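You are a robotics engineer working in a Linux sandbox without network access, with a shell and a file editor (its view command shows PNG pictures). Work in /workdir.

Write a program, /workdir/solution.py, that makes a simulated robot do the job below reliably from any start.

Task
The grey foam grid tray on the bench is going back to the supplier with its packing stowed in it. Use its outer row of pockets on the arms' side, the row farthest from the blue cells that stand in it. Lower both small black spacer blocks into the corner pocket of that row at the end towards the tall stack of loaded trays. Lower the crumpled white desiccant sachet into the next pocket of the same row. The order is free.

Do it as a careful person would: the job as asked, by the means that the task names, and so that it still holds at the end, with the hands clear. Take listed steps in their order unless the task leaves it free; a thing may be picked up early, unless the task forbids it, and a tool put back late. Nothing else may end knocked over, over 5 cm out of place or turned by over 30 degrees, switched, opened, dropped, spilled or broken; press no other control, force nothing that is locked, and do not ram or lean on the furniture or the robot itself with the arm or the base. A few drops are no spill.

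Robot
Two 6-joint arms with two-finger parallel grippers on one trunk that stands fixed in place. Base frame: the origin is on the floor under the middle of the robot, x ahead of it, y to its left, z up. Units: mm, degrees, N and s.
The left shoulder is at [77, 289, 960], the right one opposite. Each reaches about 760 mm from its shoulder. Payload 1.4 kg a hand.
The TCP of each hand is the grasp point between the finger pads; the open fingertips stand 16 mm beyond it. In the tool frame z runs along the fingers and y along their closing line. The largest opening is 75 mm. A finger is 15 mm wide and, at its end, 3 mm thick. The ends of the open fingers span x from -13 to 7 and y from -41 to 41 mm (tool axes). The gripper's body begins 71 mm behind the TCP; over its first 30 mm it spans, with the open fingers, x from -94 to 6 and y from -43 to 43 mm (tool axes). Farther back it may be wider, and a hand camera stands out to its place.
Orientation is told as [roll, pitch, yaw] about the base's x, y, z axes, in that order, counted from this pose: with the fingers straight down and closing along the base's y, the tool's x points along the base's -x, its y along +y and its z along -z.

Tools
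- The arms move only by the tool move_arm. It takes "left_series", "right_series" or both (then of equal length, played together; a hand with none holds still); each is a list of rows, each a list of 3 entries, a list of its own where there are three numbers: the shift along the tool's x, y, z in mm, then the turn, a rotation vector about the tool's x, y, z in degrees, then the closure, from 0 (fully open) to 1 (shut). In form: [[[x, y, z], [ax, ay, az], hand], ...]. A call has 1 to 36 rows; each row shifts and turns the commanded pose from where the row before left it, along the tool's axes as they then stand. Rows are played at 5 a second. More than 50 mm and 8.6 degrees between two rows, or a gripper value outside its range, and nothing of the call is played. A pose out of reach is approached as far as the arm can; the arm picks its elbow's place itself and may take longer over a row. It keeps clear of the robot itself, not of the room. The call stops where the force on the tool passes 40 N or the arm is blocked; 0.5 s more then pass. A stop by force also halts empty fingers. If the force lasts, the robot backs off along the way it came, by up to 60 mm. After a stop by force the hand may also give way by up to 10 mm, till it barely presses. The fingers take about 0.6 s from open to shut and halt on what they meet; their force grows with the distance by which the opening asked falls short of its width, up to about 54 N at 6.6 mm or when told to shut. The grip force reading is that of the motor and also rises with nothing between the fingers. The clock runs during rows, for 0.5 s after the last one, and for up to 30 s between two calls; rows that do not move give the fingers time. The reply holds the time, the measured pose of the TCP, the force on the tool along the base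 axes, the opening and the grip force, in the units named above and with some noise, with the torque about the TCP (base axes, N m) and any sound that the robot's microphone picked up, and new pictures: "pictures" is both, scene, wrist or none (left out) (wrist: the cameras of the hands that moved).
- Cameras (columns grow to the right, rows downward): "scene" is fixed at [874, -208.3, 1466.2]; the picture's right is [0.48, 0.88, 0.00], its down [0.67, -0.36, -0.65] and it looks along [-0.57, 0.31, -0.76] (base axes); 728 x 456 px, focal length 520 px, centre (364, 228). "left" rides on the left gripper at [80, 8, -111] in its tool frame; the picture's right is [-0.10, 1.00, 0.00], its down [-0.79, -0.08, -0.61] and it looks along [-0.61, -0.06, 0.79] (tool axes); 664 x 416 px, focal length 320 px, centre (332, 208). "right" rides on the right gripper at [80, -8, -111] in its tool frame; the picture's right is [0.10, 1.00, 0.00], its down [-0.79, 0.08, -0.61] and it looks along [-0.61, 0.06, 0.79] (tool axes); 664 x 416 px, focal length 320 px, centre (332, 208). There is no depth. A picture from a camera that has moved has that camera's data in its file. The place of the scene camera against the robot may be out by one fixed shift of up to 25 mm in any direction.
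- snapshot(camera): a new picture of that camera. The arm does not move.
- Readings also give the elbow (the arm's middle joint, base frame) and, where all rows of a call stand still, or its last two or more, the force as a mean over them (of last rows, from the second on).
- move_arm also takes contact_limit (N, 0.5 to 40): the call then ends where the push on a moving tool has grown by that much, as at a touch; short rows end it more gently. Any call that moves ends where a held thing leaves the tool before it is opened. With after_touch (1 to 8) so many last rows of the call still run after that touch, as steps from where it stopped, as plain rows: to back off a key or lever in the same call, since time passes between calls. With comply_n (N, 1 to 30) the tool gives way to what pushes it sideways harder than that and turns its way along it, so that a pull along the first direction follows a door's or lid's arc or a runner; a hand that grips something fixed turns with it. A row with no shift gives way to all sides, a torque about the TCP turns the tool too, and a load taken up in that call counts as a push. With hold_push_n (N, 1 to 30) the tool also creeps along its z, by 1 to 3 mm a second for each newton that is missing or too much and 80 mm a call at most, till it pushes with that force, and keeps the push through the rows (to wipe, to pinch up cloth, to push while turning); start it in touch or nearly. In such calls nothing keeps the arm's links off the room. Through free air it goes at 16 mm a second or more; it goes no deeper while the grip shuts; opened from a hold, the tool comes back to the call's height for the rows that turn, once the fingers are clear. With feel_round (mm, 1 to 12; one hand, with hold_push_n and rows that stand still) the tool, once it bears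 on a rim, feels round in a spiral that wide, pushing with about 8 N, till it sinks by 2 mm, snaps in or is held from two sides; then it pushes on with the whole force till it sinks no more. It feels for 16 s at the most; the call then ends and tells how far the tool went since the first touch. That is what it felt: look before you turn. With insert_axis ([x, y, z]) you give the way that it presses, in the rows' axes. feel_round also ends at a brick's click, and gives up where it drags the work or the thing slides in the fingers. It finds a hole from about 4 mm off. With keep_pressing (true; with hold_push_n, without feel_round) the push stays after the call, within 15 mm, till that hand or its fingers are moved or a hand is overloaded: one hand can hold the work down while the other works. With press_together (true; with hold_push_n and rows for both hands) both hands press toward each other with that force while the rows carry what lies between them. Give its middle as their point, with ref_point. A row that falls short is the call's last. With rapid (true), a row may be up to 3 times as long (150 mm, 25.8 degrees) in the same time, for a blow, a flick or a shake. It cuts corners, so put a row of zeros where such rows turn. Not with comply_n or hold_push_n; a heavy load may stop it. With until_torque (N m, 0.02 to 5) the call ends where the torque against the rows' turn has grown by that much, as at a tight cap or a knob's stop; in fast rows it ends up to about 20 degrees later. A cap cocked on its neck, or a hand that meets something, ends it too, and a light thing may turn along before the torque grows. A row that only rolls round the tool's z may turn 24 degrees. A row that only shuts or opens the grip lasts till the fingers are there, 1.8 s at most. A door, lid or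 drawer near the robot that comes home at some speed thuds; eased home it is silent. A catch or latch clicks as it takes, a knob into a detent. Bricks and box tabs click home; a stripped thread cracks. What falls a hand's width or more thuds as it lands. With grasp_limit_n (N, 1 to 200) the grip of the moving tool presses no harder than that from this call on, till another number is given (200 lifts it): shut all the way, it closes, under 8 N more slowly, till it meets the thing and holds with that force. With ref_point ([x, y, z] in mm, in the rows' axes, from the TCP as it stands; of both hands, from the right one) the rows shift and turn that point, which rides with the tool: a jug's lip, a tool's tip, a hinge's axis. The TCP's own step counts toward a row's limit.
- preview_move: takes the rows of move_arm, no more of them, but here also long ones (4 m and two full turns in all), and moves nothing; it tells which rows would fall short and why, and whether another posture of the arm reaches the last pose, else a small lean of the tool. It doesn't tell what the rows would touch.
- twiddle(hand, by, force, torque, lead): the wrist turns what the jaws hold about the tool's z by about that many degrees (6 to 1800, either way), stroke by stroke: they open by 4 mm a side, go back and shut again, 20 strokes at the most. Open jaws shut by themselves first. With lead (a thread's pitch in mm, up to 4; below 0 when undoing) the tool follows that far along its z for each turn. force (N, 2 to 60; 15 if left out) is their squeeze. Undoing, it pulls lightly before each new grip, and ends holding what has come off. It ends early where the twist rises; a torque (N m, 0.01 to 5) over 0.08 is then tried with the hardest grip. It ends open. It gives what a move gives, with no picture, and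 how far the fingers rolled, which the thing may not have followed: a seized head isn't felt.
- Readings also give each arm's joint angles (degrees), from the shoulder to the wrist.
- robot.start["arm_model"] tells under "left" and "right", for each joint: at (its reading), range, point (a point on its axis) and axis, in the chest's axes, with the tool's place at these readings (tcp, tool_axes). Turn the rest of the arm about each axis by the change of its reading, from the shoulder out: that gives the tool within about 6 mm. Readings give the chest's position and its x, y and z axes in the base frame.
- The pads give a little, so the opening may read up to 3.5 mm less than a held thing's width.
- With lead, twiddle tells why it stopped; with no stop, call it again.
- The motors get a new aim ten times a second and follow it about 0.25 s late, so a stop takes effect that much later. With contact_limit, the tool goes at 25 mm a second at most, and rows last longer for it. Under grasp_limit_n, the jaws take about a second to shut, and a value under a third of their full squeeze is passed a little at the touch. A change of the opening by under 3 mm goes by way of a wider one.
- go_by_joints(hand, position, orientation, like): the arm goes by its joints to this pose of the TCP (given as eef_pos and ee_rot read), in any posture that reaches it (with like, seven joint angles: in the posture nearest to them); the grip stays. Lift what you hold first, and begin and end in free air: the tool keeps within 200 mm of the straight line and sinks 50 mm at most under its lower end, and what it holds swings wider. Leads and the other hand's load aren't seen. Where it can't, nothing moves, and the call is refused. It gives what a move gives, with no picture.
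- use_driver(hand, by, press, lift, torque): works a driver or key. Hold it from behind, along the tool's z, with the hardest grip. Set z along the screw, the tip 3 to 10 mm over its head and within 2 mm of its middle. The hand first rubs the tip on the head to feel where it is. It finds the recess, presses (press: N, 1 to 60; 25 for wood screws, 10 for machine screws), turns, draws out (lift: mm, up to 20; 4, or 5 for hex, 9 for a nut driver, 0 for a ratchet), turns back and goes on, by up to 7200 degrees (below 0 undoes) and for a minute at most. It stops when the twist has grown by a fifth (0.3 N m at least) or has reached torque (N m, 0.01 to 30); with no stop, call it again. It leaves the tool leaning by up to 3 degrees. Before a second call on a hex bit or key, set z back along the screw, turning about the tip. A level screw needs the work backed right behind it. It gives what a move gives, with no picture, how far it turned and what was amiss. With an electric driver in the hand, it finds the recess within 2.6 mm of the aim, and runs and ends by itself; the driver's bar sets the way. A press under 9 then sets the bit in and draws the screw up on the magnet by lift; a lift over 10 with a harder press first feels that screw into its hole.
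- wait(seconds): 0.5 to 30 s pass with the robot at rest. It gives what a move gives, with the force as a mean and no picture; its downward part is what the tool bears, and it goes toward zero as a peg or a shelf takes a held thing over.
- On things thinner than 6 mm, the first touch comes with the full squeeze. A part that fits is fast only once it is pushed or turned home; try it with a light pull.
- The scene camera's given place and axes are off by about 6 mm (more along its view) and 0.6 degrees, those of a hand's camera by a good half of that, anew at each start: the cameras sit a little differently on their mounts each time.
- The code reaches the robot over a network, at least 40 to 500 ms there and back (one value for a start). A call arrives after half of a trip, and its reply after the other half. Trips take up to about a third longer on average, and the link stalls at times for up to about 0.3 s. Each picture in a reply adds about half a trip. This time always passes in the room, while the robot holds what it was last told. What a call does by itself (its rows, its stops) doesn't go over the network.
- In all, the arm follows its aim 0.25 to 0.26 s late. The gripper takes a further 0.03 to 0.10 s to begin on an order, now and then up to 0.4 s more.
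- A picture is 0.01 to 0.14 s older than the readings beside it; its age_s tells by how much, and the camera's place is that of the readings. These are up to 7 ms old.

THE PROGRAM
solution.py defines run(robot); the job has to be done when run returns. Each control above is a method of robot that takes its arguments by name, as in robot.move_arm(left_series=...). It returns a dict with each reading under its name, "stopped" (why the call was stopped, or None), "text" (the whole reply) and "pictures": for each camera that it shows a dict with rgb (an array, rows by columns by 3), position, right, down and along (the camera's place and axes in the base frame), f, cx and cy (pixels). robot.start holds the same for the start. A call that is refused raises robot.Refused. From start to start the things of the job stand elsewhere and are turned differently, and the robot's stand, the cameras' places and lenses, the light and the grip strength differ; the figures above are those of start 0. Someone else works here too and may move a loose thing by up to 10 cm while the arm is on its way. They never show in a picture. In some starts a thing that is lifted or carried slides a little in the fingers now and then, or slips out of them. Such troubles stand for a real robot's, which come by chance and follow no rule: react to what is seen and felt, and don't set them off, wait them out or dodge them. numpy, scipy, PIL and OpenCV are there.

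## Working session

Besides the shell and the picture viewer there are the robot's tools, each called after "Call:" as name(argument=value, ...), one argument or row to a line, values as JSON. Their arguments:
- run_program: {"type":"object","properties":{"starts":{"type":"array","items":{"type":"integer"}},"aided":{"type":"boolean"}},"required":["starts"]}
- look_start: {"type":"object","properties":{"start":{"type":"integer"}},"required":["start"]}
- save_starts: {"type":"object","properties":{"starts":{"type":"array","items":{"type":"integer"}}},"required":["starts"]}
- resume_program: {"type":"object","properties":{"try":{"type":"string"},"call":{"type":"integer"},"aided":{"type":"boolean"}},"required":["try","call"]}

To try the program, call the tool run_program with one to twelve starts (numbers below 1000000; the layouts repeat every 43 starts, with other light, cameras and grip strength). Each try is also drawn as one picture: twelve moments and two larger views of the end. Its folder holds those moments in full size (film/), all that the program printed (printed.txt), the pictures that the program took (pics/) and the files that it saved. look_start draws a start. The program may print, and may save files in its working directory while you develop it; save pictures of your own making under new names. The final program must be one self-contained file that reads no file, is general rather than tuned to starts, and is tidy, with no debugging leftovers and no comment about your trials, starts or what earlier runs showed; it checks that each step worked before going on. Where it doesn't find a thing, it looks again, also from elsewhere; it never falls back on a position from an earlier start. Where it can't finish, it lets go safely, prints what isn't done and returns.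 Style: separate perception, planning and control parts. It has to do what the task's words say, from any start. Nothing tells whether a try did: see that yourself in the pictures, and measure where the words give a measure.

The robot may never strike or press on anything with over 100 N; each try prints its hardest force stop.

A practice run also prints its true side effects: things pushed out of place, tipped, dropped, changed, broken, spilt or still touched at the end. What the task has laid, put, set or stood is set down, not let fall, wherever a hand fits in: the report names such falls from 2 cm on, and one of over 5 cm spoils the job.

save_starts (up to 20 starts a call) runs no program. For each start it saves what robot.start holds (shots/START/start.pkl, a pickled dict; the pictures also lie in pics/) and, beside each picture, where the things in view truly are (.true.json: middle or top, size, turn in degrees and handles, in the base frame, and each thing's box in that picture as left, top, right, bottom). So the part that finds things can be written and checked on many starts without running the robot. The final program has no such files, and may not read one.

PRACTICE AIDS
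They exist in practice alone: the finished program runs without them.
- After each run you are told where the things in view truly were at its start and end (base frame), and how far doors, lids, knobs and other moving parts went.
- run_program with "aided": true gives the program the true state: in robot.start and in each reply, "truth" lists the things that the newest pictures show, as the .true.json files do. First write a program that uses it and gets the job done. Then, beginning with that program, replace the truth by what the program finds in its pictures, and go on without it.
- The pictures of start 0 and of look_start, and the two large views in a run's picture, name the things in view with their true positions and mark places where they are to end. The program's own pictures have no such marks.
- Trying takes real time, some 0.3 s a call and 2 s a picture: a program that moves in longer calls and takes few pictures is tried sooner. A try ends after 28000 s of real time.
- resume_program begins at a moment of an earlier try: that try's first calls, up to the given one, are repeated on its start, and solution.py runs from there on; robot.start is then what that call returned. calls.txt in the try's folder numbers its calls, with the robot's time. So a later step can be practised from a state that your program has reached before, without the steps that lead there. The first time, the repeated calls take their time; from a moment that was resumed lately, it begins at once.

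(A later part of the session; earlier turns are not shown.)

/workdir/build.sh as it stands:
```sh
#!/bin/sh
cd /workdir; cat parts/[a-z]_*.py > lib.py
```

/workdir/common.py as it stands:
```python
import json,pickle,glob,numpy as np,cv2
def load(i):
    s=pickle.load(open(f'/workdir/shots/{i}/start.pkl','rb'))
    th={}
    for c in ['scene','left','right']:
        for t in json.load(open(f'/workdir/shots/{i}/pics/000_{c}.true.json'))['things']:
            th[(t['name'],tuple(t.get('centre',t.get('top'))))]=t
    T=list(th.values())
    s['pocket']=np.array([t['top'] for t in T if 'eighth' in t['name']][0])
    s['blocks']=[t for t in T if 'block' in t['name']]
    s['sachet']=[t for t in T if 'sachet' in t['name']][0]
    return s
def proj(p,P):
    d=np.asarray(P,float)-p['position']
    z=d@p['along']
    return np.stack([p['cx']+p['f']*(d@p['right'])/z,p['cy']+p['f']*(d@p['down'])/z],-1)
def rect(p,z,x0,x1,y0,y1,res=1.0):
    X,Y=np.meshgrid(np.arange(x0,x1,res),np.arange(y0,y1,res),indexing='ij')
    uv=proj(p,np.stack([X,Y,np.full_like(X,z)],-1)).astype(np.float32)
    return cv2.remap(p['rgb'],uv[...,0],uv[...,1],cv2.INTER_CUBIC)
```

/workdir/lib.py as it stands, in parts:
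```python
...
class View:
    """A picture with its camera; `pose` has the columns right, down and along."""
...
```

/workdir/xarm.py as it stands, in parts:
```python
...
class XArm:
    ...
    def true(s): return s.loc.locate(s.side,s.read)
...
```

```bash
cd /workdir; cat feas.py; cat feas.txt | head -60; cat tab.py; python tab.py | head -50
```

```text
from kin0 import *
import sys
def ori(yaw,tilt,lean): return Rot.from_euler('ZXY',np.stack([yaw,lean,-tilt],-1),degrees=True).as_matrix()@R0
def handpts(w,sg):
    P=[]
    for z,t,x0 in ((16,3,-6),(0,6,-18),(-12,8.4,-31),(-25,13,-47),(-36,17,-60),(-46,21,-88),(-56,24,-88),(-70,26,-88)):
        for x in np.linspace(x0,6,2+(x0<-30)+(x0<-70)):
            for s in (-1,1): P+=[[x,s*(w/2+t),z,0]]+([[x,s*w/2,z,0]] if z>10 else [])
    for x in (-94,-60,-27,6):
        for y in (-45,0,45):
            for z in (-71,-86): P.append([x,y,z,0])
    for z in (-110,-140,-166): P.append([-43.4,0,z,30])
    P+=[[80,-8*sg,-111,17],[55,-7*sg,-113,7],[30,-5*sg,-113,7],[5,-3*sg,-113,7]]
    return np.array(P,float)
def sdbox(q,h):
    d=np.abs(q)-h; return np.linalg.norm(np.maximum(d,0),axis=-1)+np.minimum(d.max(-1),0)
def env(Q,P0,boxes):
    q=Q-np.r_[P0[:2],798]
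    tray=sdbox(q-[468,436,-50],np.array([600,523,50]))
    i=np.clip(np.round(q[...,0]/209),0,4);j=np.clip(np.round(q[...,1]/124.6),0,7)
    pk=np.minimum(np.minimum(89-abs(q[...,0]-i*209),38-abs(q[...,1]-j*124.6)),q[...,2]+54)
    tray=np.where(pk>0,np.hypot(pk,np.maximum(q[...,2],0)),tray)
    d=np.minimum(tray,Q[...,2]-700)
    for c,R,h in boxes: d=np.minimum(d,sdbox((Q-c)@R,h))
    return d
def margin(h,p,R,w,P0,boxes):
    H=handpts(w,1 if h=='right' else -1)
    Q=p[:,None]+np.einsum('nij,kj->nki',R,H[:,:3])
    d=env(Q,P0,boxes)-H[:,3]
    far=H[:,2]<-65
    q,D=ik(h,p,R)
    lim=np.minimum.reduce([513-D,(84-abs(q[:,3]-13.7))*2,(113-abs(q[:,5]))*2,(82-abs(q[:,4]))*2,114-q[:,1]])
    return lim,np.minimum(d[:,~far].min(1),d[:,far].min(1)-3)
def cem(f,lo,hi,n=1500,it=7):
    rng=np.random.default_rng(0);lo=np.array(lo,float);hi=np.array(hi,float)
    X=rng.uniform(lo,hi,(n*3,len(lo)));c=f(X)[0]
    for k in range(it):
        o=np.argsort(c)[:30];X,c=X[o],c[o]
        Y=np.clip(X[rng.integers(0,30,n//2)]+rng.normal(0,1,(n//2,len(lo)))*(hi-lo)*.12*.7**k,lo,hi)
        X=np.vstack([X,Y]);c=np.r_[c,f(Y)[0]]
    x=X[np.argmin(c)]; return x,f(x[None])
def pen(m,want): return np.maximum(want-m,0)**2
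np.set_printoptions(suppress=True,linewidth=200)
for i in range(43):
    s=load(i);P0=s['pocket'];B=sorted(s['blocks'],key=lambda b:b['centre'][0])
    bx=[(np.array(b['centre']),Rot.from_euler('z',b['yaw']+90,degrees=True).as_matrix(),np.array([35,17.5,13.5])) for b in B]
    print(i,P0[:2])
    for k,b in enumerate(B):
        best=None
        for flip in (0,180):
            y0=(b['yaw']+90+flip+180)%360-180
            def f(X):
                sx,hh,t,dy,ln,px,dt,py,pl=X.T
                e=np.array([np.cos(np.radians(y0)),np.sin(np.radians(y0)),0])
                p=np.r_[b['centre'][:2],700]+sx[:,None]*e+hh[:,None]*[0,0,1]
                R=ori(y0+dy,t,ln)
                l1,c1=margin('right',p,R,48+.3*abs(dy).mean(),P0,[bx[1-k]])
                cx=px+(-50 if k else 36)
                Rb=Rot.from_euler('ZXY',np.stack([py,pl,-dt],-1),degrees=True).as_matrix()
                zc=744+abs(Rb[:,2])@[35,17.5,13.5]
                p2=np.stack([P0[0]+cx,P0[1]+0*cx,zc],-1)+np.einsum('nij,nj->ni',Rb,np.stack([sx,0*sx,hh-13.5],-1))
                l2,c2=margin('right',p2,Rb@ori(0*t,t,0*t),39,P0,[])
                tipz=hh-16*np.cos(np.radians(t))+17.5*abs(np.sin(np.radians(ln)))
                tipx=sx+16*np.sin(np.radians(t))
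                c=pen(l1,6)+pen(l2,6)+pen(c1,5)+pen(c2,4)+pen(15-tipz,0)+pen(22-abs(tipx),0)+(dy**2+ln**2+dt**2+py**2+pl**2)/60+(sx/15)**2+(t-20)**2/1000
                return c,l1,c1,l2,c2
            x,r=cem(f,[-32,10,-25,-30,-25,-12,-25,-15,-12],[25,34,65,30,25,4,25,15,12])
            if best is None or r[0][0]<best[1][0][0]: best=(x,r,y0)
        print('   block',b['centre'][:2],best[2],best[0].round(),np.array(best[1]).ravel().round(1))
    for h in ('right','left'):
        def f(X):
            sx,hh,t,dy,ln,px,dt,py,pl=X.T
            p=np.stack([P0[0]+159+sx,P0[1]-66+0*sx,hh],-1)
            l1,c1=margin(h,p,ori(dy,t,ln),65,P0,[])
            Rb=Rot.from_euler('ZXY',np.stack([py,pl,-dt],-1),degrees=True).as_matrix()
            zc=744+abs(Rb[:,2])@[50,8,47.5]
            p2=np.stack([P0[0]+px,P0[1]+124.6+0*px,zc],-1)+np.einsum('nij,nj->ni',Rb,np.stack([sx,0*sx,hh-827],-1))
            l2,c2=margin(h,p2,Rb@ori(0*t,t,0*t),60,P0,[])
            return pen(l1,6)+pen(l2,6)+pen(c1,5)+pen(c2,4)+(dy**2+ln**2+dt**2+py**2+pl**2)/60+(sx/15)**2+(hh-850)**2/100,l1,c1,l2,c2
        x,r=cem(f,[-45,835,0,-25,-20,-22,-25,-18,-15],[30,868,85,25,20,22,25,18,15])
        print('   sachet',h,x.round(),np.array(r).ravel().round(1),flush=True)
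0 [483.  35.]
   block [437.0, -132.0] 96.0 [-0. 28. 22. -0.  1. -5.  0. -0.  1.] [ 0.  67.  10.5  9.7  5. ]
   block [543.0, -148.0] 110.0 [ -1.  26.  20.  -0.   0. -10.   0.  -1.  -0.] [ 0.  22.2  9.  60.7  4.3]
   sachet right [ -0. 851.  48.  -0.  -0.  -7.   0.   0.   1.] [ 0.  19.4 37.5 11.8  5.3]
   sachet left [  1. 851.  56.  -0.  -0. -22.   0.  -0.   0.] [ 0.  12.2 28.8 90.3  5.9]
1 [604. -37.]
   block [625.0, -170.0] 17.0 [-22.  28.  37.  -3.   1.  -7.  -4.   0.   0.] [ 3.  55.2  5.8  7.6  4.2]
   block [717.0, -183.0] -36.0 [-3. 24. 43. 29. 10.  1. -8. 10. -5.] [24.7  5.5  3.  57.7  4. ]
   sachet right [-13. 850.  65.   2.   1.  -9.  -1.  -1.  -2.] [ 1.  10.9  5.2 38.9  4.2]
   sachet left [-45. 868.  85. -25.  -5.   3.   1.   5.   8.] [130.6  -4.2   3.7  26.3   7.3]
2 [516.  13.]
   block [523.0, -108.0] -5.0 [  9.  26.  18.  10.  15. -12.   9.   1.   0.] [14.2 54.6  2.4 12.3  5.1]
   block [628.0, -123.0] -11.0 [ 4. 27. 25.  8. 10. -9.  2.  4. -1.] [ 3.5  8.3  5.1 62.5  4.1]
   sachet right [  1. 849.  51.   0.  -0. -18.  -0.  -1.   0.] [ 0.  12.1 36.8 21.2  5.1]
   sachet left [ -7. 852.  65.  -3.  -1. -19.  -2.   3.   1.] [ 0.7  8.   9.7 83.4  8.9]
3 [578.  13.]
   block [452.0, -130.0] -35.0 [-25.  24.  47.   4.   5.  -9. -12.   3.  -3.] [ 6.7 70.6  5.7  7.1  5.1]
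   block [601.0, -128.0] -40.0 [ 7. 27. 16.  9.  9. -4.  6. -4.  2.] [3.9 5.9 5.1 8.4 5. ]
   sachet right [ -7. 853.  65.   1.   0. -20.   3.  -0.   4.] [ 0.7  7.5  9.4 40.4  9.1]
   sachet left [-18. 856.  78. -18.   7. -19.   2.  -1.  -2.] [ 8.2  6.   5.1 21.2 10.2]
4 [433. 114.]
   block [342.0, -137.0] -32.0 [ -0.  28.  26.  -1.  -0. -12.   2.  -1.   1.] [ 0.2 81.2 10.9 11.1  3.8]
   block [501.0, -64.0] -42.0 [ 0. 30. 18. -0.  0.  1.  1.  0.  0.] [ 0.  44.   6.5 28.   5.1]
   sachet right [ -4. 849.  64.   1.   0. -20.   1.  -0.   3.] [ 0.3 58.6  6.6  8.1  5.1]
   sachet left [  1. 850.  47.  -0.  -0.  16.   0.   0.  -0.] [ 0.  65.  37.  96.9  5.2]
5 [592.  13.]
   block [556.0, -132.0] 39.0 [-23.  27.  41.   2.  -0. -10.  -7.  -4.   8.] [ 5.3 64.  10.4  6.6  3.6]
   block [649.0, -140.0] 0.0 [-3. 29. 30.  1.  1. -8. -2.  1.  2.] [ 0.3  8.2 11.3 32.8  3.9]
   sachet right [-11. 857.  69.   4.  -0. -15.   2.   1.   4.] [ 1.8 10.3  4.9 40.5  6.3]
   sachet left [-23. 851.  84. -19.   7. -13.  -1.   3.   1.] [ 9.2  6.3  5.5 16.2  4.1]
6 [533. 174.]
   block [435.0, -110.0] 22.0 [-32.  32.  35.   5.   1. -12.  24.  -4.   8.] [100.5  79.4  14.4   7.1  -4.3]
   block [594.0, -54.0] -62.0 [ 14.  26.  33.  13.   9. -11.  16.   3.   1.] [11.5  5.4  4.6  8.   3.1]
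   sachet right [-32. 853.  71.  15.   3. -18.   7.  18.   8.] [16.1 11.7  4.9  5.7  7.9]
   sachet left [  1. 850.  52.   0.  -0. -20.  -0.   0.   0.] [ 0.  23.  36.8 87.7  5.4]
7 [508.  13.]
   block [354.0, -141.0] 9.0 [-2. 29. 23.  0.  1. -7.  0.  1.  0.] [ 0.1 83.1 11.1  7.1  5.1]
   block [572.0, -132.0] 21.0 [ 1. 28. 26. -0.  0. -9. -0.  0.  0.] [ 0.1 52.7  5.2 63.4  4.4]
   sachet right [  1. 850.  51.  -0.   0.  -8.  -1.   0.   0.] [ 0.  19.  37.4 20.7  5.3]
   sachet left [ -3. 850.  64.  -1.  -3. -22.   2.   1.   2.] [ 0.3  8.9  8.7 70.2  6.9]
8 [483. 217.]
   block [409.0, -6.0] -9.0 [-31.  34.  30. -13.   2. -12.  24.  -2.  12.] [139.   67.5  16.1   3.3  -4.9]
   block [606.0, 12.0] 8.0 [10. 27. 39.  0.  2.  3. 15. 12. -4.] [7.5 7.3 9.9 6.2 3.6]
   sachet right [-38. 868.  77.  11. -10. -21.   6.  18.  14.] [22.8 18.3  7.   5.3 19.4]
   sachet left [  0. 850.  41.   0.  -0.  -9.   0.   0.  -0.] [ 0.  40.9 36.2 92.7  5. ]
9 [584.  13.]
   block [480.0, -133.0] -36.0 [-0. 28. 21.  1.  8. -6. 16. -2.  7.] [ 7.8 66.8  5.2  8.5  2.9]
   block [560.0, -127.0] 75.0 [-3. 29. 23.  2. -2. -2.  2.  1. -2.] [ 0.3 39.7  6.1 14.5  4.8]
   sachet right [-12. 853.  66.   3.   0. -21.  -0.  -2.  -2.] [ 1.1 10.2  8.5 19.7  8.3]
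   sachet left [-19. 851.  82. -18.   8. -17.  -2.  -4.   2.] [ 8.5  6.2  5.3 22.4  5.6]
10 [483.  64.]
   block [437.0, -77.0] 136.0 [-15.  30.  22.  -1.  -1.  -1.   1.  -3.   4.] [1.4 6.  5.8 7.8 4.6]
   block [546.0, -123.0] 78.0 [ 0. 27. 21. -0.  0. -4.  0. -0. -0.] [ 0.  39.1  9.7 43.9  4.4]
   sachet right [  1. 850.  60.  -0.   1. -22.   1.   1.  -1.] [ 0.1 43.6 18.8 20.3  5.4]
   sachet left [ -1. 851.  53.  -1.   0. -16.   0.   0.  -1.] [ 0.  19.6 36.7 92.1  5.5]
11 [606.  63.]
   block [438.0, -73.0] 21.0 [-31.  26.  54.  -5.  -0. -12. -14.  -2.  12.] [24.8 57.4  5.7  5.7  0.6]
   block [647.0, -80.0] -7.0 [  2.  26.  36.   7.   3.   0.   4. -10.   6.] [ 4.3  7.3  4.8 16.1  3.4]
   sachet right [-15. 845.  81.  15.  -7. -20.   1.   4.   0.] [6.  8.3 4.8 9.5 3.8]
   sachet left [-17. 852.  81. -19.   6. -22.   1.  -2.   5.] [ 8.4  9.5  4.8 14.8  8.9]
import json,pickle,sys,glob,numpy as np
for i in sorted(int(p.split('/')[1]) for p in glob.glob('shots/*')):
    s=pickle.load(open(f'shots/{i}/start.pkl','rb'))
    th={}
    for c in ['scene','left','right']:
        for t in json.load(open(f'shots/{i}/pics/000_{c}.true.json'))['things']:
            th[(t['name'],tuple(t.get('centre',t.get('top'))))]=t
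    print(i,'L',s['left_eef_pos'],'R',s['right_eef_pos'],'cam',s['pictures']['scene']['position'],s['pictures']['scene']['f'],s['pictures']['right']['f'], 'chest',s['chest position'])
    for k,t in sorted(th.items()):
        print('    ',k,t['size'],t['yaw'],t.get('tilt'),t.get('foot_top_z'))
0 L [314.6, 112.5, 992.5] R [310.0, -123.4, 993.1] cam [ 874.  -208.3 1466.2] 520.1 320.5 chest [0.1, -0.1, 959.9]
     ('desiccant sachet', (642.0, -31.0, 827.0)) [50.0, 114.0, 95.0] -90.0 0 [779.0, 874.0]
     ('front row eighth pocket', (483.0, 35.0, 744.0)) [76.0, 178.0] -90.0 None None
     ('front row seventh pocket', (483.0, 160.0, 744.0)) [76.0, 178.0] -90.0 None None
     ('spacer block', (437.0, -132.0, 713.0)) [35.0, 70.0, 27.0] -174.0 0 [700.0, 727.0]
     ('spacer block', (543.0, -148.0, 713.0)) [35.0, 70.0, 27.0] -160.0 0 [700.0, 727.0]
1 L [263.0, 75.9, 1018.8] R [291.5, -162.0, 992.9] cam [ 884.4 -444.1 1467.5] 462.8 320.5 chest [0.1, -0.1, 960.0]
     ('desiccant sachet', (763.0, -103.0, 827.0)) [50.0, 114.0, 95.0] -90.0 0 [779.0, 874.0]
     ('front row eighth pocket', (604.0, -37.0, 744.0)) [76.0, 178.0] -90.0 None None
     ('front row seventh pocket', (604.0, 88.0, 744.0)) [76.0, 178.0] -90.0 None None
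     ('spacer block', (625.0, -170.0, 713.0)) [35.0, 70.0, 27.0] 107.0 0 [700.0, 727.0]
     ('spacer block', (717.0, -183.0, 713.0)) [35.0, 70.0, 27.0] 54.0 0 [700.0, 727.0]
2 L [296.1, 151.8, 992.4] R [302.0, -139.8, 992.1] cam [ 970.2 -237.9 1419.2] 485.7 320.5 chest [0.1, -0.1, 960.1]
     ('desiccant sachet', (675.0, -53.0, 827.0)) [50.0, 114.0, 95.0] -90.0 0 [779.0, 874.0]
     ('front row eighth pocket', (516.0, 13.0, 744.0)) [76.0, 178.0] -90.0 None None
     ('front row seventh pocket', (516.0, 138.0, 744.0)) [76.0, 178.0] -90.0 None None
     ('spacer block', (523.0, -108.0, 713.0)) [35.0, 70.0, 27.0] 85.0 0 [700.0, 727.0]
     ('spacer block', (628.0, -123.0, 713.0)) [35.0, 70.0, 27.0] -101.0 0 [700.0, 727.0]
3 L [311.8, 113.5, 993.0] R [261.0, -466.2, 991.1] cam [1003.7  201.3 1471.6] 621.6 320.5 chest [0.1, 0.1, 960.1]
     ('desiccant sachet', (737.0, -53.0, 827.0)) [50.0, 114.0, 95.0] -90.0 0 [779.0, 874.0]
     ('front row eighth pocket', (578.0, 13.0, 744.0)) [76.0, 178.0] -90.0 None None
     ('front row seventh pocket', (578.0, 138.0, 744.0)) [76.0, 178.0] -90.0 None None
     ('spacer block', (452.0, -130.0, 713.0)) [35.0, 70.0, 27.0] -125.0 0 [700.0, 727.0]
     ('spacer block', (601.0, -128.0, 713.0)) [35.0, 70.0, 27.0] 50.0 0 [700.0, 727.0]
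4 L [340.1, 247.1, 992.3] R [266.2, -73.2, 1027.4] cam [ 959.9 -244.8 1337.1] 551.6 320.5 chest [0.2, 0.0, 960.0]
     ('desiccant sachet', (592.0, 48.0, 827.0)) [50.0, 114.0, 95.0] -90.0 0 [779.0, 874.0]
     ('front row eighth pocket', (433.0, 114.0, 744.0)) [76.0, 178.0] -90.0 None None
     ('front row seventh pocket', (433.0, 239.0, 744.0)) [76.0, 178.0] -90.0 None None
     ('spacer block', (342.0, -137.0, 713.0)) [35.0, 70.0, 27.0] -122.0 0 [700.0, 727.0]
     ('spacer block', (501.0, -64.0, 713.0)) [35.0, 70.0, 27.0] -132.0 0 [700.0, 727.0]
5 L [258.5, 83.3, 992.6] R [291.5, -160.7, 1012.9] cam [ 679.9 -434.3 1478.1] 513.7 320.5 chest [0.0, 0.1, 960.1]
     ('desiccant sachet', (751.0, -53.0, 827.0)) [50.0, 114.0, 95.0] -90.0 0 [779.0, 874.0]
     ('front row eighth pocket', (592.0, 13.0, 744.0)) [76.0, 178.0] -90.0 None None
     ('front row seventh pocket', (592.0, 138.0, 744.0)) [76.0, 178.0] -90.0 None None
     ('spacer block', (556.0, -132.0, 713.0)) [35.0, 70.0, 27.0] 129.0 0 [700.0, 727.0]
     ('spacer block', (649.0, -140.0, 713.0)) [35.0, 70.0, 27.0] -90.0 0 [700.0, 727.0]
6 L [345.0, 234.6, 991.8] R [293.4, -417.0, 989.5] cam [1048.5 -130.1 1529. ] 597.6 320.5 chest [-0.1, 0.2, 960.0]
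     ('desiccant sachet', (692.0, 107.0, 827.0)) [50.0, 114.0, 95.0] -90.0 0 [779.0, 874.0]
     ('front row eighth pocket', (533.0, 174.0, 744.0)) [76.0, 178.0] -90.0 None None
     ('front row seventh pocket', (533.0, 298.0, 744.0)) [76.0, 178.0] -90.0 None None
     ('spacer block', (435.0, -110.0, 713.0)) [35.0, 70.0, 27.0] 112.0 0 [700.0, 727.0]
     ('spacer block', (594.0, -54.0, 713.0)) [35.0, 70.0, 27.0] 28.0 0 [700.0, 727.0]
7 L [249.4, 107.6, 1032.2] R [309.8, -120.8, 992.6] cam [ 800.4  213.4 1546.4] 583.0 320.5 chest [0.0, 0.0, 960.2]
     ('desiccant sachet', (667.0, -53.0, 827.0)) [50.0, 114.0, 95.0] -90.0 0 [779.0, 874.0]
     ('front row eighth pocket', (508.0, 13.0, 744.0)) [76.0, 178.0] -90.0 None None
     ('front row seventh pocket', (508.0, 138.0, 744.0)) [76.0, 178.0] -90.0 None None
     ('spacer block', (354.0, -141.0, 713.0)) [35.0, 70.0, 27.0] 99.0 0 [700.0, 727.0]
     ('spacer block', (572.0, -132.0, 713.0)) [35.0, 70.0, 27.0] 111.0 0 [700.0, 727.0]
8 L [307.5, 251.1, 992.7] R [270.7, -24.2, 992.5] cam [ 741.7 -203.  1538.9] 486.5 320.5 chest [0.1, 0.1, 960.1]
     ('desiccant sachet', (642.0, 151.0, 827.0)) [50.0, 114.0, 95.0] -90.0 0 [779.0, 874.0]Traceback (most recent call last):
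  File "/workdir/tab.py", line 10, in <module>
    print('    ',k,t['size'],t['yaw'],t.get('tilt'),t.get('foot_top_z'))
    ~~~~~^^^^^^^^^^^^^^^^^^^^^^^^^^^^^^^^^^^^^^^^^^^^^^^^^^^^^^^^^^^^^^^
BrokenPipeError: [Errno 32] Broken pipe
```

View /workdir/start0/pics/000_scene.png

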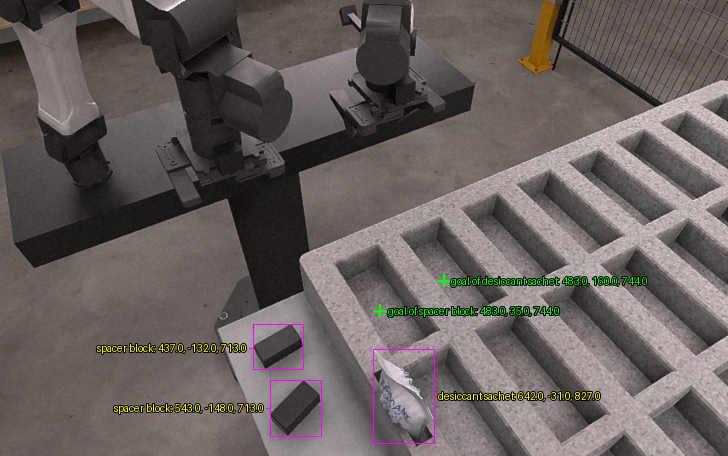

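```bash
cd /workdir; ls runs runs/008_start18 runs/008_start18/*/ | head -80; cat sh2.py
```

```text
runs:
002_start1
005_start0
006_start0
006_start2
006_start20
006_start6
007_start18
008_start18

runs/008_start18:
calls.txt
film
film.png
log.pkl
pics
printed.txt
solution.py

runs/008_start18/film/:
00_0s.png
01_15s.png
02_27s.png
03_32s.png
04_46s.png
05_63s.png
06_75s.png
07_85s.png
08_96s.png
09_101s.png
10_113s.png
11_114s.png

runs/008_start18/pics/:
000_left.json
000_left.png
000_right.json
000_right.png
000_scene.json
000_scene.png
004_right.json
004_right.png
006_right.json
006_right.png
009_right.json
009_right.png
015_right.json
015_right.png
024_right.json
024_right.png
028_right.json
028_right.png
033_left.json
033_left.png
038_left.json
038_left.png
041_left.json
041_left.png
046_left.json
046_left.png
049_left.json
049_left.png
053_left.json
053_left.png
057_left.json
057_left.png
062_left.json
062_left.png
063_scene.json
063_scene.png
065_left.json
065_left.png
072_left.json
072_left.png
074_left.json
074_left.png
077_left.json
077_left.png
078_scene.json
078_scene.png
import sys,cv2,numpy as np,glob
out=sys.argv[1]; fs=sys.argv[2:]
ims=[]
for f in fs:
    im=cv2.imread(f); im=cv2.resize(im,(664,416)); cv2.putText(im,f.split('/')[-1][:-4],(5,22),0,0.7,(0,255,255),2); ims.append(im)
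while len(ims)%3: ims.append(ims[0]*0)
cv2.imwrite(out,np.vstack([np.hstack(ims[i:i+3]) for i in range(0,len(ims),3)]))
```

```bash
cd /workdir; P=runs/008_start18/pics; python sh2.py v/a.png $P/004_right.png $P/033_left.png $P/038_left.png $P/053_left.png $P/062_left.png $P/065_left.png $P/072_left.png $P/077_left.png $P/078_scene.png; cat runs/008_start18/calls.txt | head -20; sed -n 60,200p feas.txt | grep -v sachet | head -120
```

```text
1 3.5 s move_arm
2 7.0 s move_arm
3 7.4 s snapshot
4 11.5 s move_arm
5 11.9 s snapshot
6 14.9 s move_arm
7 15.2 s snapshot
8 17.1 s move_arm
9 18.6 s move_arm
10 19.7 s move_arm
11 20.8 s move_arm
12 21.1 s snapshot
13 22.4 s move_arm
14 26.5 s move_arm
15 28.2 s move_arm
16 32.4 s move_arm
17 33.4 s move_arm
18 34.5 s move_arm
19 34.9 s snapshot
20 38.6 s move_arm
12 [483. 159.]
   block [407.0, -67.0] 65.0 [-32.  26.  48.   5.  -0.  -0. -11.  -5.  12.] [10.5 74.7 10.2  6.9  3.6]
   block [544.0, -29.0] 97.0 [ 5. 29. 29. -4. -0. -5.  5.  2.  1.] [ 0.9 10.  12.1  6.9  4.4]
13 [618.  13.]
   block [515.0, -133.0] 137.0 [-29.  31.  22. -17.   2.  -9.  14.  -7.  11.] [23.2 13.9  7.2  6.1  2.3]
   block [705.0, -128.0] -29.0 [  8.  24.  47.  28.   7.  -2. -15.   2.  -0.] [19.2  5.5  4.8  6.3  3.6]
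14 [483. 136.]
   block [483.0, -91.0] -4.0 [-19.  25.  44.  -2.  -0. -11. -10.  -4.   8.] [ 5.3 69.   9.7  6.2  3.9]
   block [502.0, 6.0] 19.0 [-8. 26. 36.  2.  7. -5. -6. -0.  1.] [ 2.  59.7  5.  18.9  4. ]
15 [483. 135.]
   block [417.0, -76.0] 32.0 [-13.  26.  45.   0.  -3. -11. -11.  -4.   8.] [ 5.8 74.8  8.5  5.7  3.1]
   block [590.0, -3.0] 6.0 [-2. 28. 30.  2.  4. -6. -3. -3.  2.] [0.7 8.2 7.1 9.  4.7]
16 [533.  76.]
   block [521.0, -119.0] 31.0 [-19.  27.  40.   4.  -0.  -9.  -7.  -5.   6.] [ 4.4 68.  10.9  7.6  3.4]
   block [635.0, -103.0] 109.0 [  2.  25.  44. -25.  -8.  -5. -12.  -4.   1.] [15.2  6.4  4.6 33.2  4.1]
17 [433. 121.]
   block [372.0, -131.0] -26.0 [-8. 29. 27.  3. -0. -4.  1. -3.  1.] [ 0.7 79.4 11.5  6.1  4.1]
   block [474.0, -155.0] -29.0 [ -1.  30.  19.   0.   0. -11.   0.  -0.  -0.] [ 0.  65.1 12.5 26.1  5.3]
18 [483. 123.]
   block [423.0, -82.0] 106.0 [-16.  30.  19.   1.  -0.  -6.  12.  -2.   7.] [ 4.9 65.7 12.7  7.   3.6]
   block [499.0, -84.0] 82.0 [-0. 27. 22. -0.  0. -5.  2.  0.  0.] [ 0.1 55.6 10.   8.5  4.7]
19 [483. 162.]
   block [443.0, -132.0] 95.0 [-31.  26.  46.   5.  -0. -11. -10.  -4.  10.] [10.4 35.7 10.9  5.7  3.3]
   block [584.0, -69.0] -42.0 [ 5. 28. 31.  4.  2. -0.  7.  0.  0.] [ 1.6  5.7 10.5  6.1  3.7]
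20 [564. -37.]
   block [525.0, -168.0] 11.0 [-7. 26. 34. -0.  7. -5. -5.  1.  1.] [ 1.6 67.1  5.8 11.6  4. ]
   block [690.0, -169.0] -27.0 [ 12.  25.  40.  29.   9. -12. -11.  -5.  -1.] [22.   5.8  3.6 59.6  3.6]
21 [433. 125.]
   block [333.0, -103.0] -16.0 [-1. 29. 24. -2. -2. -6.  4. -2.  4.] [ 0.7 79.9 10.5  7.6  4.2]
   block [411.0, -103.0] 78.0 [-0. 26. 19.  0.  0. -5.  0. -1. -0.] [ 0.  70.1  8.7 21.7  4.3]
22 [532.  13.]
   block [471.0, -123.0] 89.0 [ -5.  28.  26.  -0.  -1. -11.   2.   7.  -3.] [ 1.3 64.   8.7  6.3  4. ]
   block [566.0, -127.0] -45.0 [ 2. 29. 10.  4.  4. -9.  3.  1. -2.] [ 0.9 10.4  4.7 16.2  4.2]
23 [533. 100.]
   block [451.0, -191.0] 4.0 [-30.  26.  43.   1.  -0.  -4.  -9.  -5.  10.] [ 8.3 77.9  9.8  7.7  3.6]
   block [554.0, -90.0] 22.0 [-3. 29. 25.  1.  0. -3.  2.  1.  2.] [ 0.2 52.7 11.9  8.8  4.1]
24 [453.  63.]
   block [416.0, -83.0] 107.0 [-1. 29. 22. -1. -1. -7.  0.  0. -0.] [ 0.  66.9  7.1 12.9  5.4]
   block [558.0, -80.0] 6.0 [-0. 27. 20. -0.  1. -8.  0.  0.  1.] [ 0.  28.6  5.5 60.2  4.6]
25 [433. 239.]
   block [368.0, -57.0] 34.0 [-3. 34. 17.  8.  0. -6. 25. 15. 12.] [102.2  74.1  16.7  -0.8  -1.2]
   block [463.0, -41.0] 36.0 [ 13.  28.  35.   2.   0. -10.  14.  12.  -0.] [ 7.4 65.5 11.2  7.2  3.4]
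26 [592. -37.]
   block [447.0, -178.0] 58.0 [-12.  29.  25.   2.  -0.  -4.   7.   3.  -1.] [ 1.8 74.  11.5  5.7  4.5]
   block [573.0, -181.0] -29.0 [  3.  26.  14.  -1.   4. -12.   2.   1.   1.] [ 0.4 26.8  5.2 10.2  4.9]
27 [604. -37.]
   block [559.0, -168.0] 9.0 [-19.  24.  42.   2.   5. -11. -10.  -3.   4.] [ 4.5 65.1  5.2  7.4  3.9]
   block [675.0, -172.0] -2.0 [  0.  26.  35.   8.   7. -12.  -6.   1.   0.] [ 2.8  7.7  5.7 49.3  3.8]
28 [531.  63.]
   block [479.0, -67.0] -12.0 [ -5.  27.  16.  14.  12. -12.  14.  -5.   8.] [11.7 60.9  4.   6.6  3.7]
   block [588.0, -90.0] 0.0 [-1. 27. 23. -0. -0. -0. -1.  1. -0.] [ 0.  14.   9.3 10.5  4.6]
29 [433. 108.]
   block [333.0, -36.0] 36.0 [ -3.  28.  29.   1.   1. -12.  -1.   3.  -1.] [ 0.3 79.3  5.4 15.1  4.4]
   block [489.0, -97.0] -1.0 [ 1. 28. 19. -0. -0.  1. -0. -0. -0.] [ 0.  59.8 10.8 31.3  5.4]
30 [550.  13.]
   block [410.0, -112.0] 9.0 [-18.  27.  36.  -0.  -0. -11.  -4.  -4.   2.] [ 2.3 78.8  5.3 21.4  4.1]
   block [578.0, -131.0] -36.0 [ 5. 27. 13.  4.  5. -1.  3. -0.  2.] [ 1.1 10.8  5.7 14.3  4. ]
31 [533. 144.]
   block [416.0, -101.0] 91.0 [-32.  25.  55.  -9.  -2.  -4. -16.   6.  12.] [36.1 62.7  3.8  4.3  0. ]
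   block [602.0, -109.0] -13.0 [ 5. 29. 31. -0. -1. -2.  8.  2.  2.] [ 1.8 24.8 11.6  8.7  3.6]
32 [483.  37.]
   block [478.0, -175.0] -31.0 [ 0. 27. 22. -0.  0. -6. -0. -0.  1.] [ 0.  66.2 10.1  7.3  4.2]
   block [624.0, -119.0] 75.0 [-1. 27. 33. -4. -3.  1. -4.  0.  1.] [ 0.9  8.   8.9 64.1  3.8]
33 [533.  51.]
   block [433.0, -135.0] -10.0 [ 0. 29. 27.  2.  0. -3.  6. -3.  5.] [ 1.7 74.1 12.3  6.8  3.7]
   block [527.0, -91.0] 115.0 [-2. 29. 27. -0.  0.  4.  0. -0. -0.] [ 0.1 15.2  5.1 31.5  4.9]
34 [553.  13.]
   block [467.0, -134.0] -32.0 [  6.  26.  25.   7.   7. -12.   9.   5.  -1.] [ 3.5 68.9  5.7  8.1  4.6]
   block [599.0, -127.0] -23.0 [ 7. 28. 19.  3.  8. -1.  1.  1.  2.] [ 1.6 10.8  4.7 21.8  4.4]
35 [433. 101.]
   block [401.0, -84.0] 68.0 [ 0. 29. 24.  1.  0. -6.  1. -0.  0.] [ 0.  73.1 11.6  6.7  5.3]
   block [596.0, -60.0] 1.0 [ 2. 28. 27.  0.  0. -6. -1.  0.  0.] [ 0.1 11.2 10.8 58.8  4. ]
36 [483. 140.]
   block [520.0, -113.0] 111.0 [ -9.  30.  21.  -6.  -0. -11.  14.  -4.   9.] [ 6.3 41.6 12.7  7.   3.6]
   block [603.0, -87.0] 98.0 [-0. 26. 32. -8. -7. -9. -4.  4. -1.] [2.6 6.6 5.5 6.5 3.7]
37 [433. 104.]
   block [404.0, -42.0] 139.0 [-2. 28. 27. -2. -1. -3.  0.  1. -0.] [ 0.2 11.8  6.1 10.3  4.1]
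   block [509.0, -43.0] 111.0 [-1. 27. 23.  0.  0.  0. -0.  1.  0.] [ 0.  20.8  5.5 46.6  4.6]
38 [533. 140.]
   block [454.0, -123.0] 100.0 [-31.  25.  55.  -6.   2. -10. -15.   9.   8.] [27.5 50.4  3.7  5.7  0.7]
   block [623.0, -32.0] 49.0 [-15.  25.  46.  -1.   3.   3. -11.  -1.   3.] [ 4.  45.6  8.6  7.7  4.4]
39 [533. 146.]
   block [415.0, -4.0] 88.0 [-32.  28.  55.  21.  -0.  -8. -15.   4.  11.] [39.1 54.8  6.6  5.2  1.6]
   block [640.0, -69.0] -17.0 [-11.  25.  46.  -0.   3.  -1. -11.  -1.   4.] [ 4.5 32.6  8.3  5.4  3.3]
```

View /workdir/v/a.png

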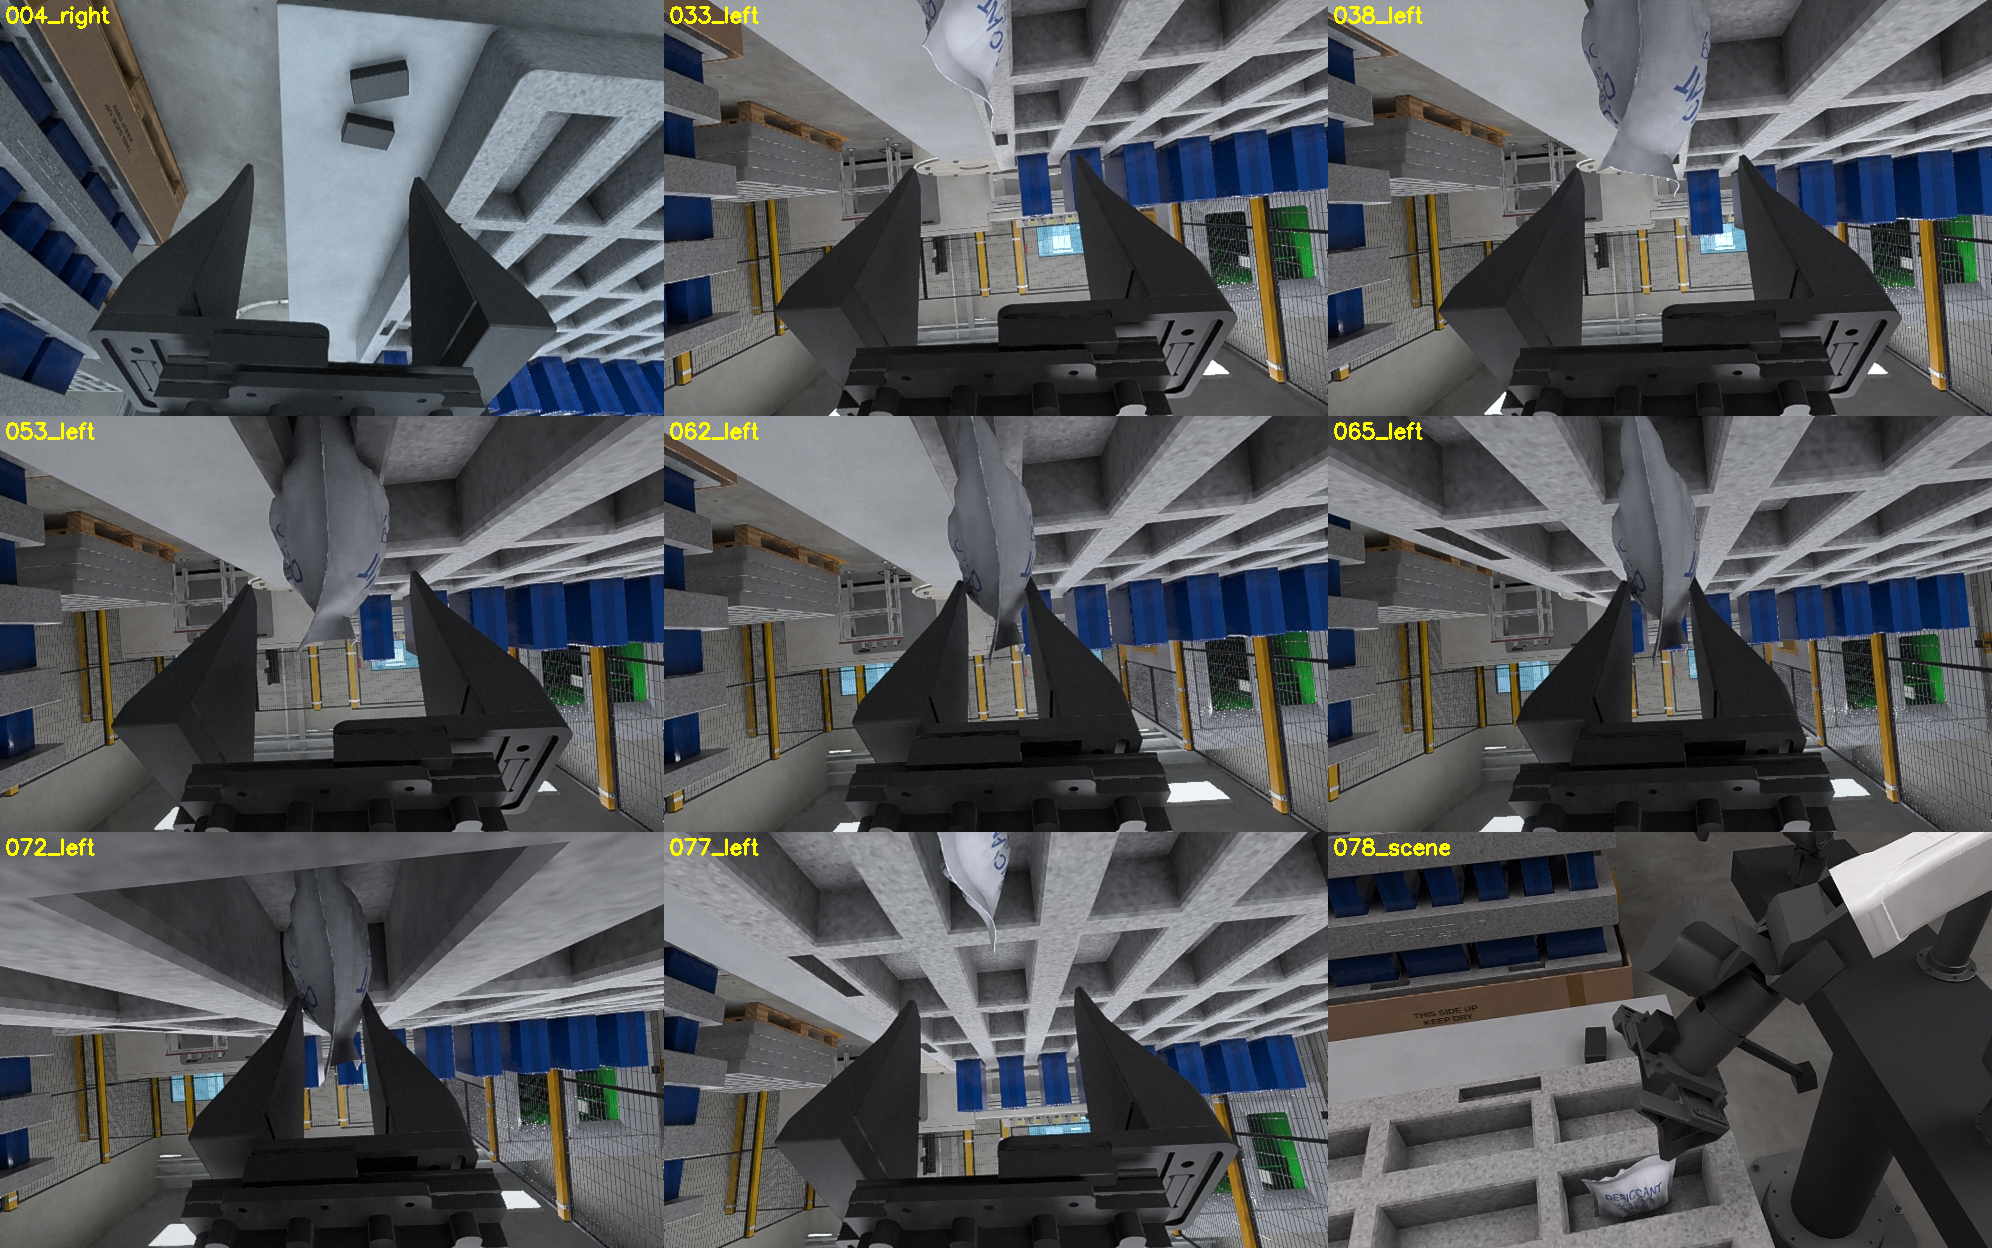

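```bash
cd /workdir; ./build.sh; cat > t_sa.py <<'E'
from lib import *
from common import load
import json
tiles=[]
for i in range(0,46):
    s=load(i)
    for c in ('scene','right'):
        T=[t for t in json.load(open(f'shots/{i}/pics/000_{c}.true.json'))['things'] if 'sachet' in t['name']]
        if not T: continue
        v=View(s['pictures'][c]); b=[x for k,x in T[0].items() if 'box' in k][0]
        cx,cy=(b[0]+b[2])/2,(b[1]+b[3])/2
        M=np.array([[1.,0,80-cx],[0,1.,70-cy]])
        a=cv2.warpAffine(v.rgb[...,::-1].astype(np.uint8),M,(160,140))
        t=cv2.warpAffine(np.clip(128+v.tint*600,0,255).astype(np.uint8),M,(160,140))
        t=cv2.cvtColor(t,cv2.COLOR_GRAY2BGR); cv2.putText(a,f'{i}{c[0]}',(2,14),0,.5,(0,255,255),1)
        tiles.append(np.hstack([a,t]))
tiles=tiles[:54]
print(len(tiles))
while len(tiles)%6: tiles.append(tiles[0]*0)
cv2.imwrite('v/a.png',np.vstack([np.hstack(tiles[k:k+6]) for k in range(0,len(tiles),6)]))
E
python t_sa.py
```

```text
Traceback (most recent call last):
  File "/workdir/t_sa.py", line 10, in <module>
    v=View(s['pictures'][c]); b=[x for k,x in T[0].items() if 'box' in k][0]
                                ~~~~~~~~~~~~~~~~~~~~~~~~~~~~~~~~~~~~~~~~~^^^
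IndexError: list index out of range
```

View /workdir/v/a.png

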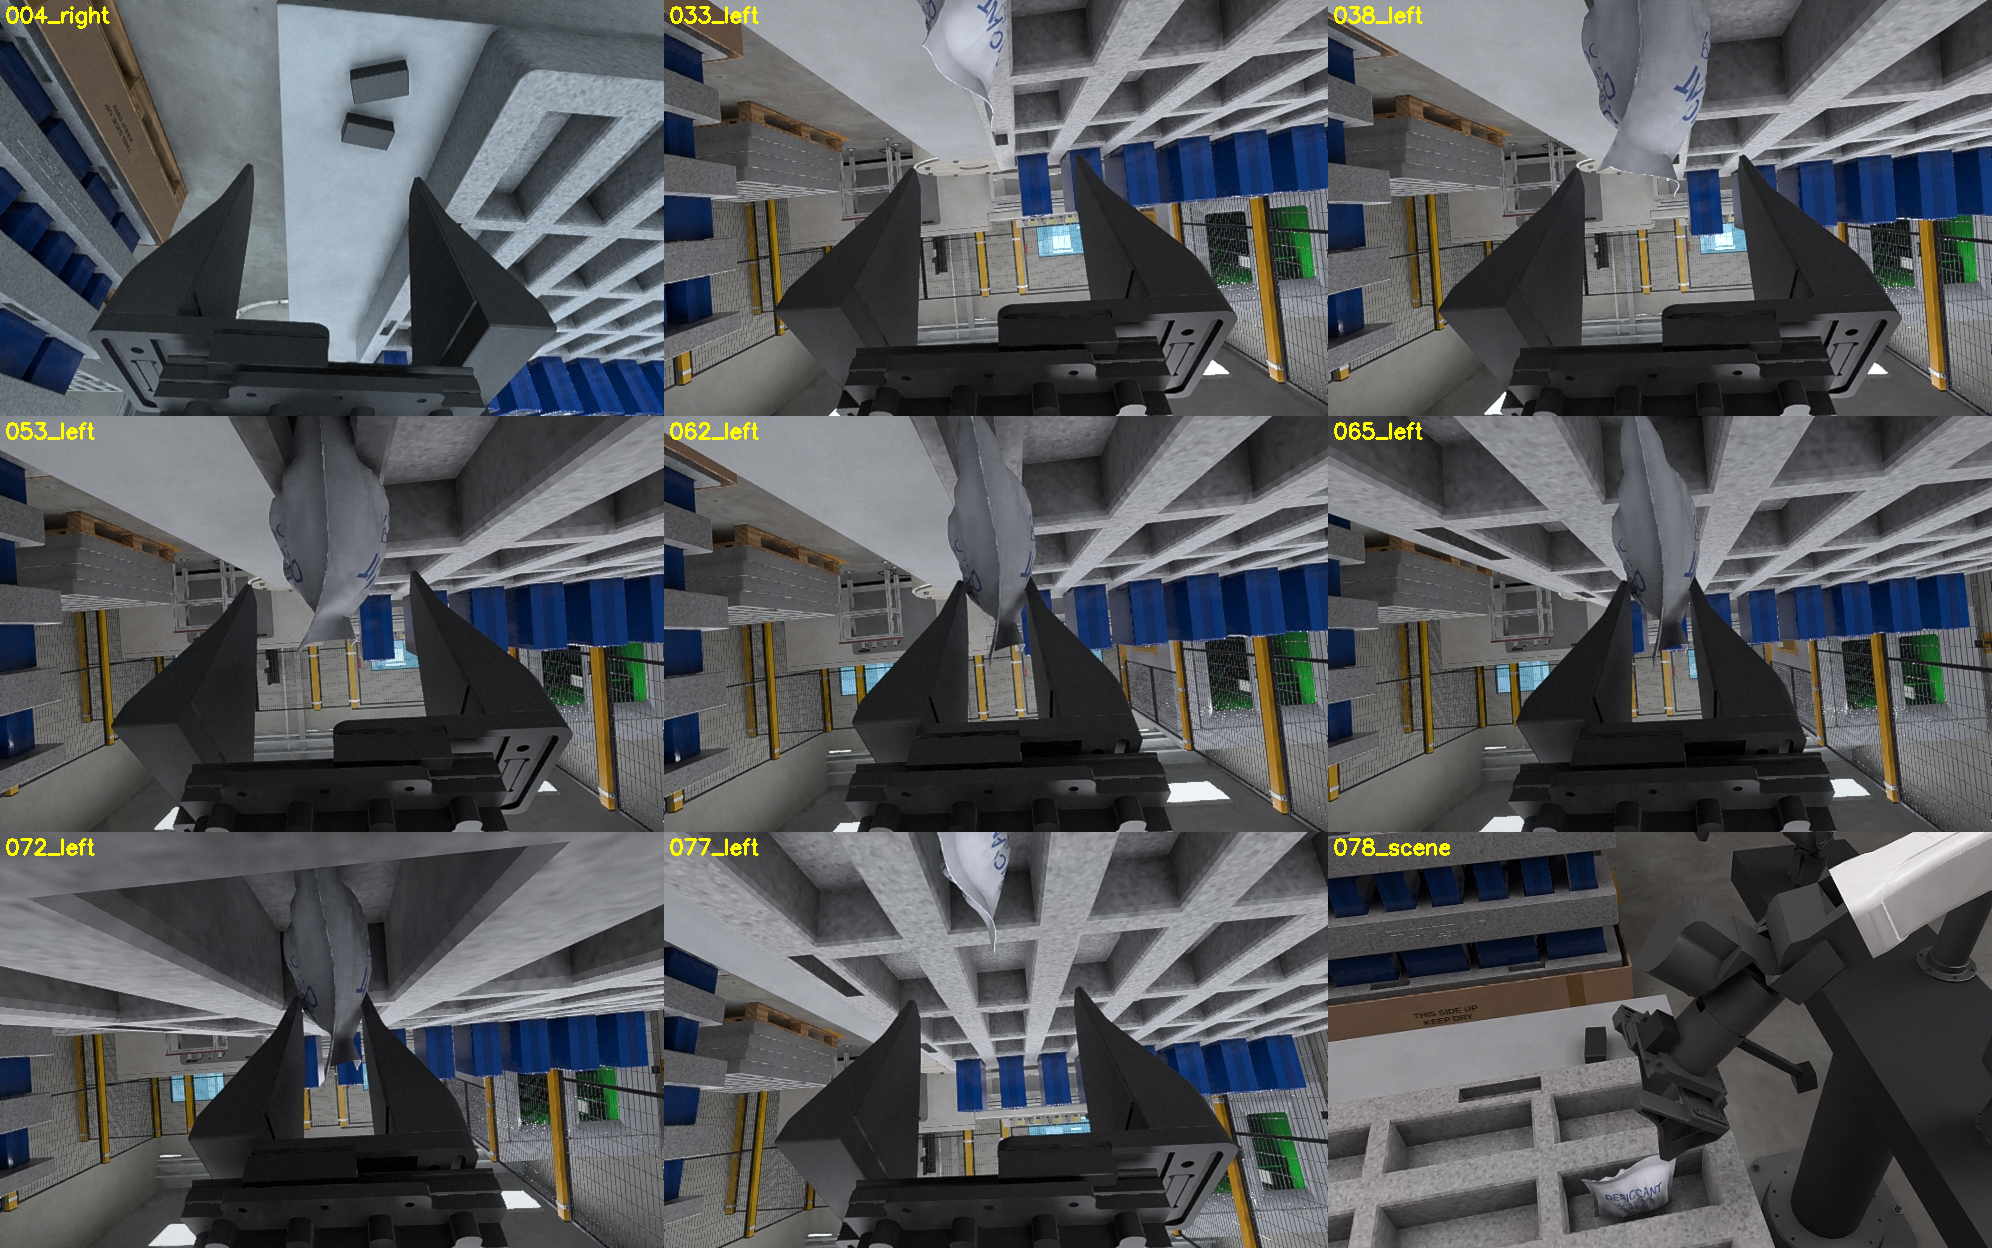

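```bash
cd /workdir; python -c "
import json;print([t for t in json.load(open('shots/0/pics/000_scene.true.json'))['things'] if 'sachet' in t['name']])"; sed -i "s/b=\[x for k,x in T\[0\].items() if 'box' in k\]\[0\]/b=[x for k,x in T[0].items() if isinstance(x,list) and len(x)==4][0]/" t_sa.py; python t_sa.py
```

```text
[{'name': 'desiccant sachet', 'centre': [642.0, -31.0, 827.0], 'size': [50.0, 114.0, 95.0], 'yaw': -90.0, 'tilt': 0, 'foot_top_z': [779.0, 874.0], 'box': [373, 349, 434, 443]}]Traceback (most recent call last):
  File "/workdir/t_sa.py", line 10, in <module>
    v=View(s['pictures'][c]); b=[x for k,x in T[0].items() if isinstance(x,list) and len(x)==4][0]
                                ~~~~~~~~~~~~~~~~~~~~~~~~~~~~~~~~~~~~~~~~~~~~~~~~~~~~~~~~~~~~~~~^^^
IndexError: list index out of range
```

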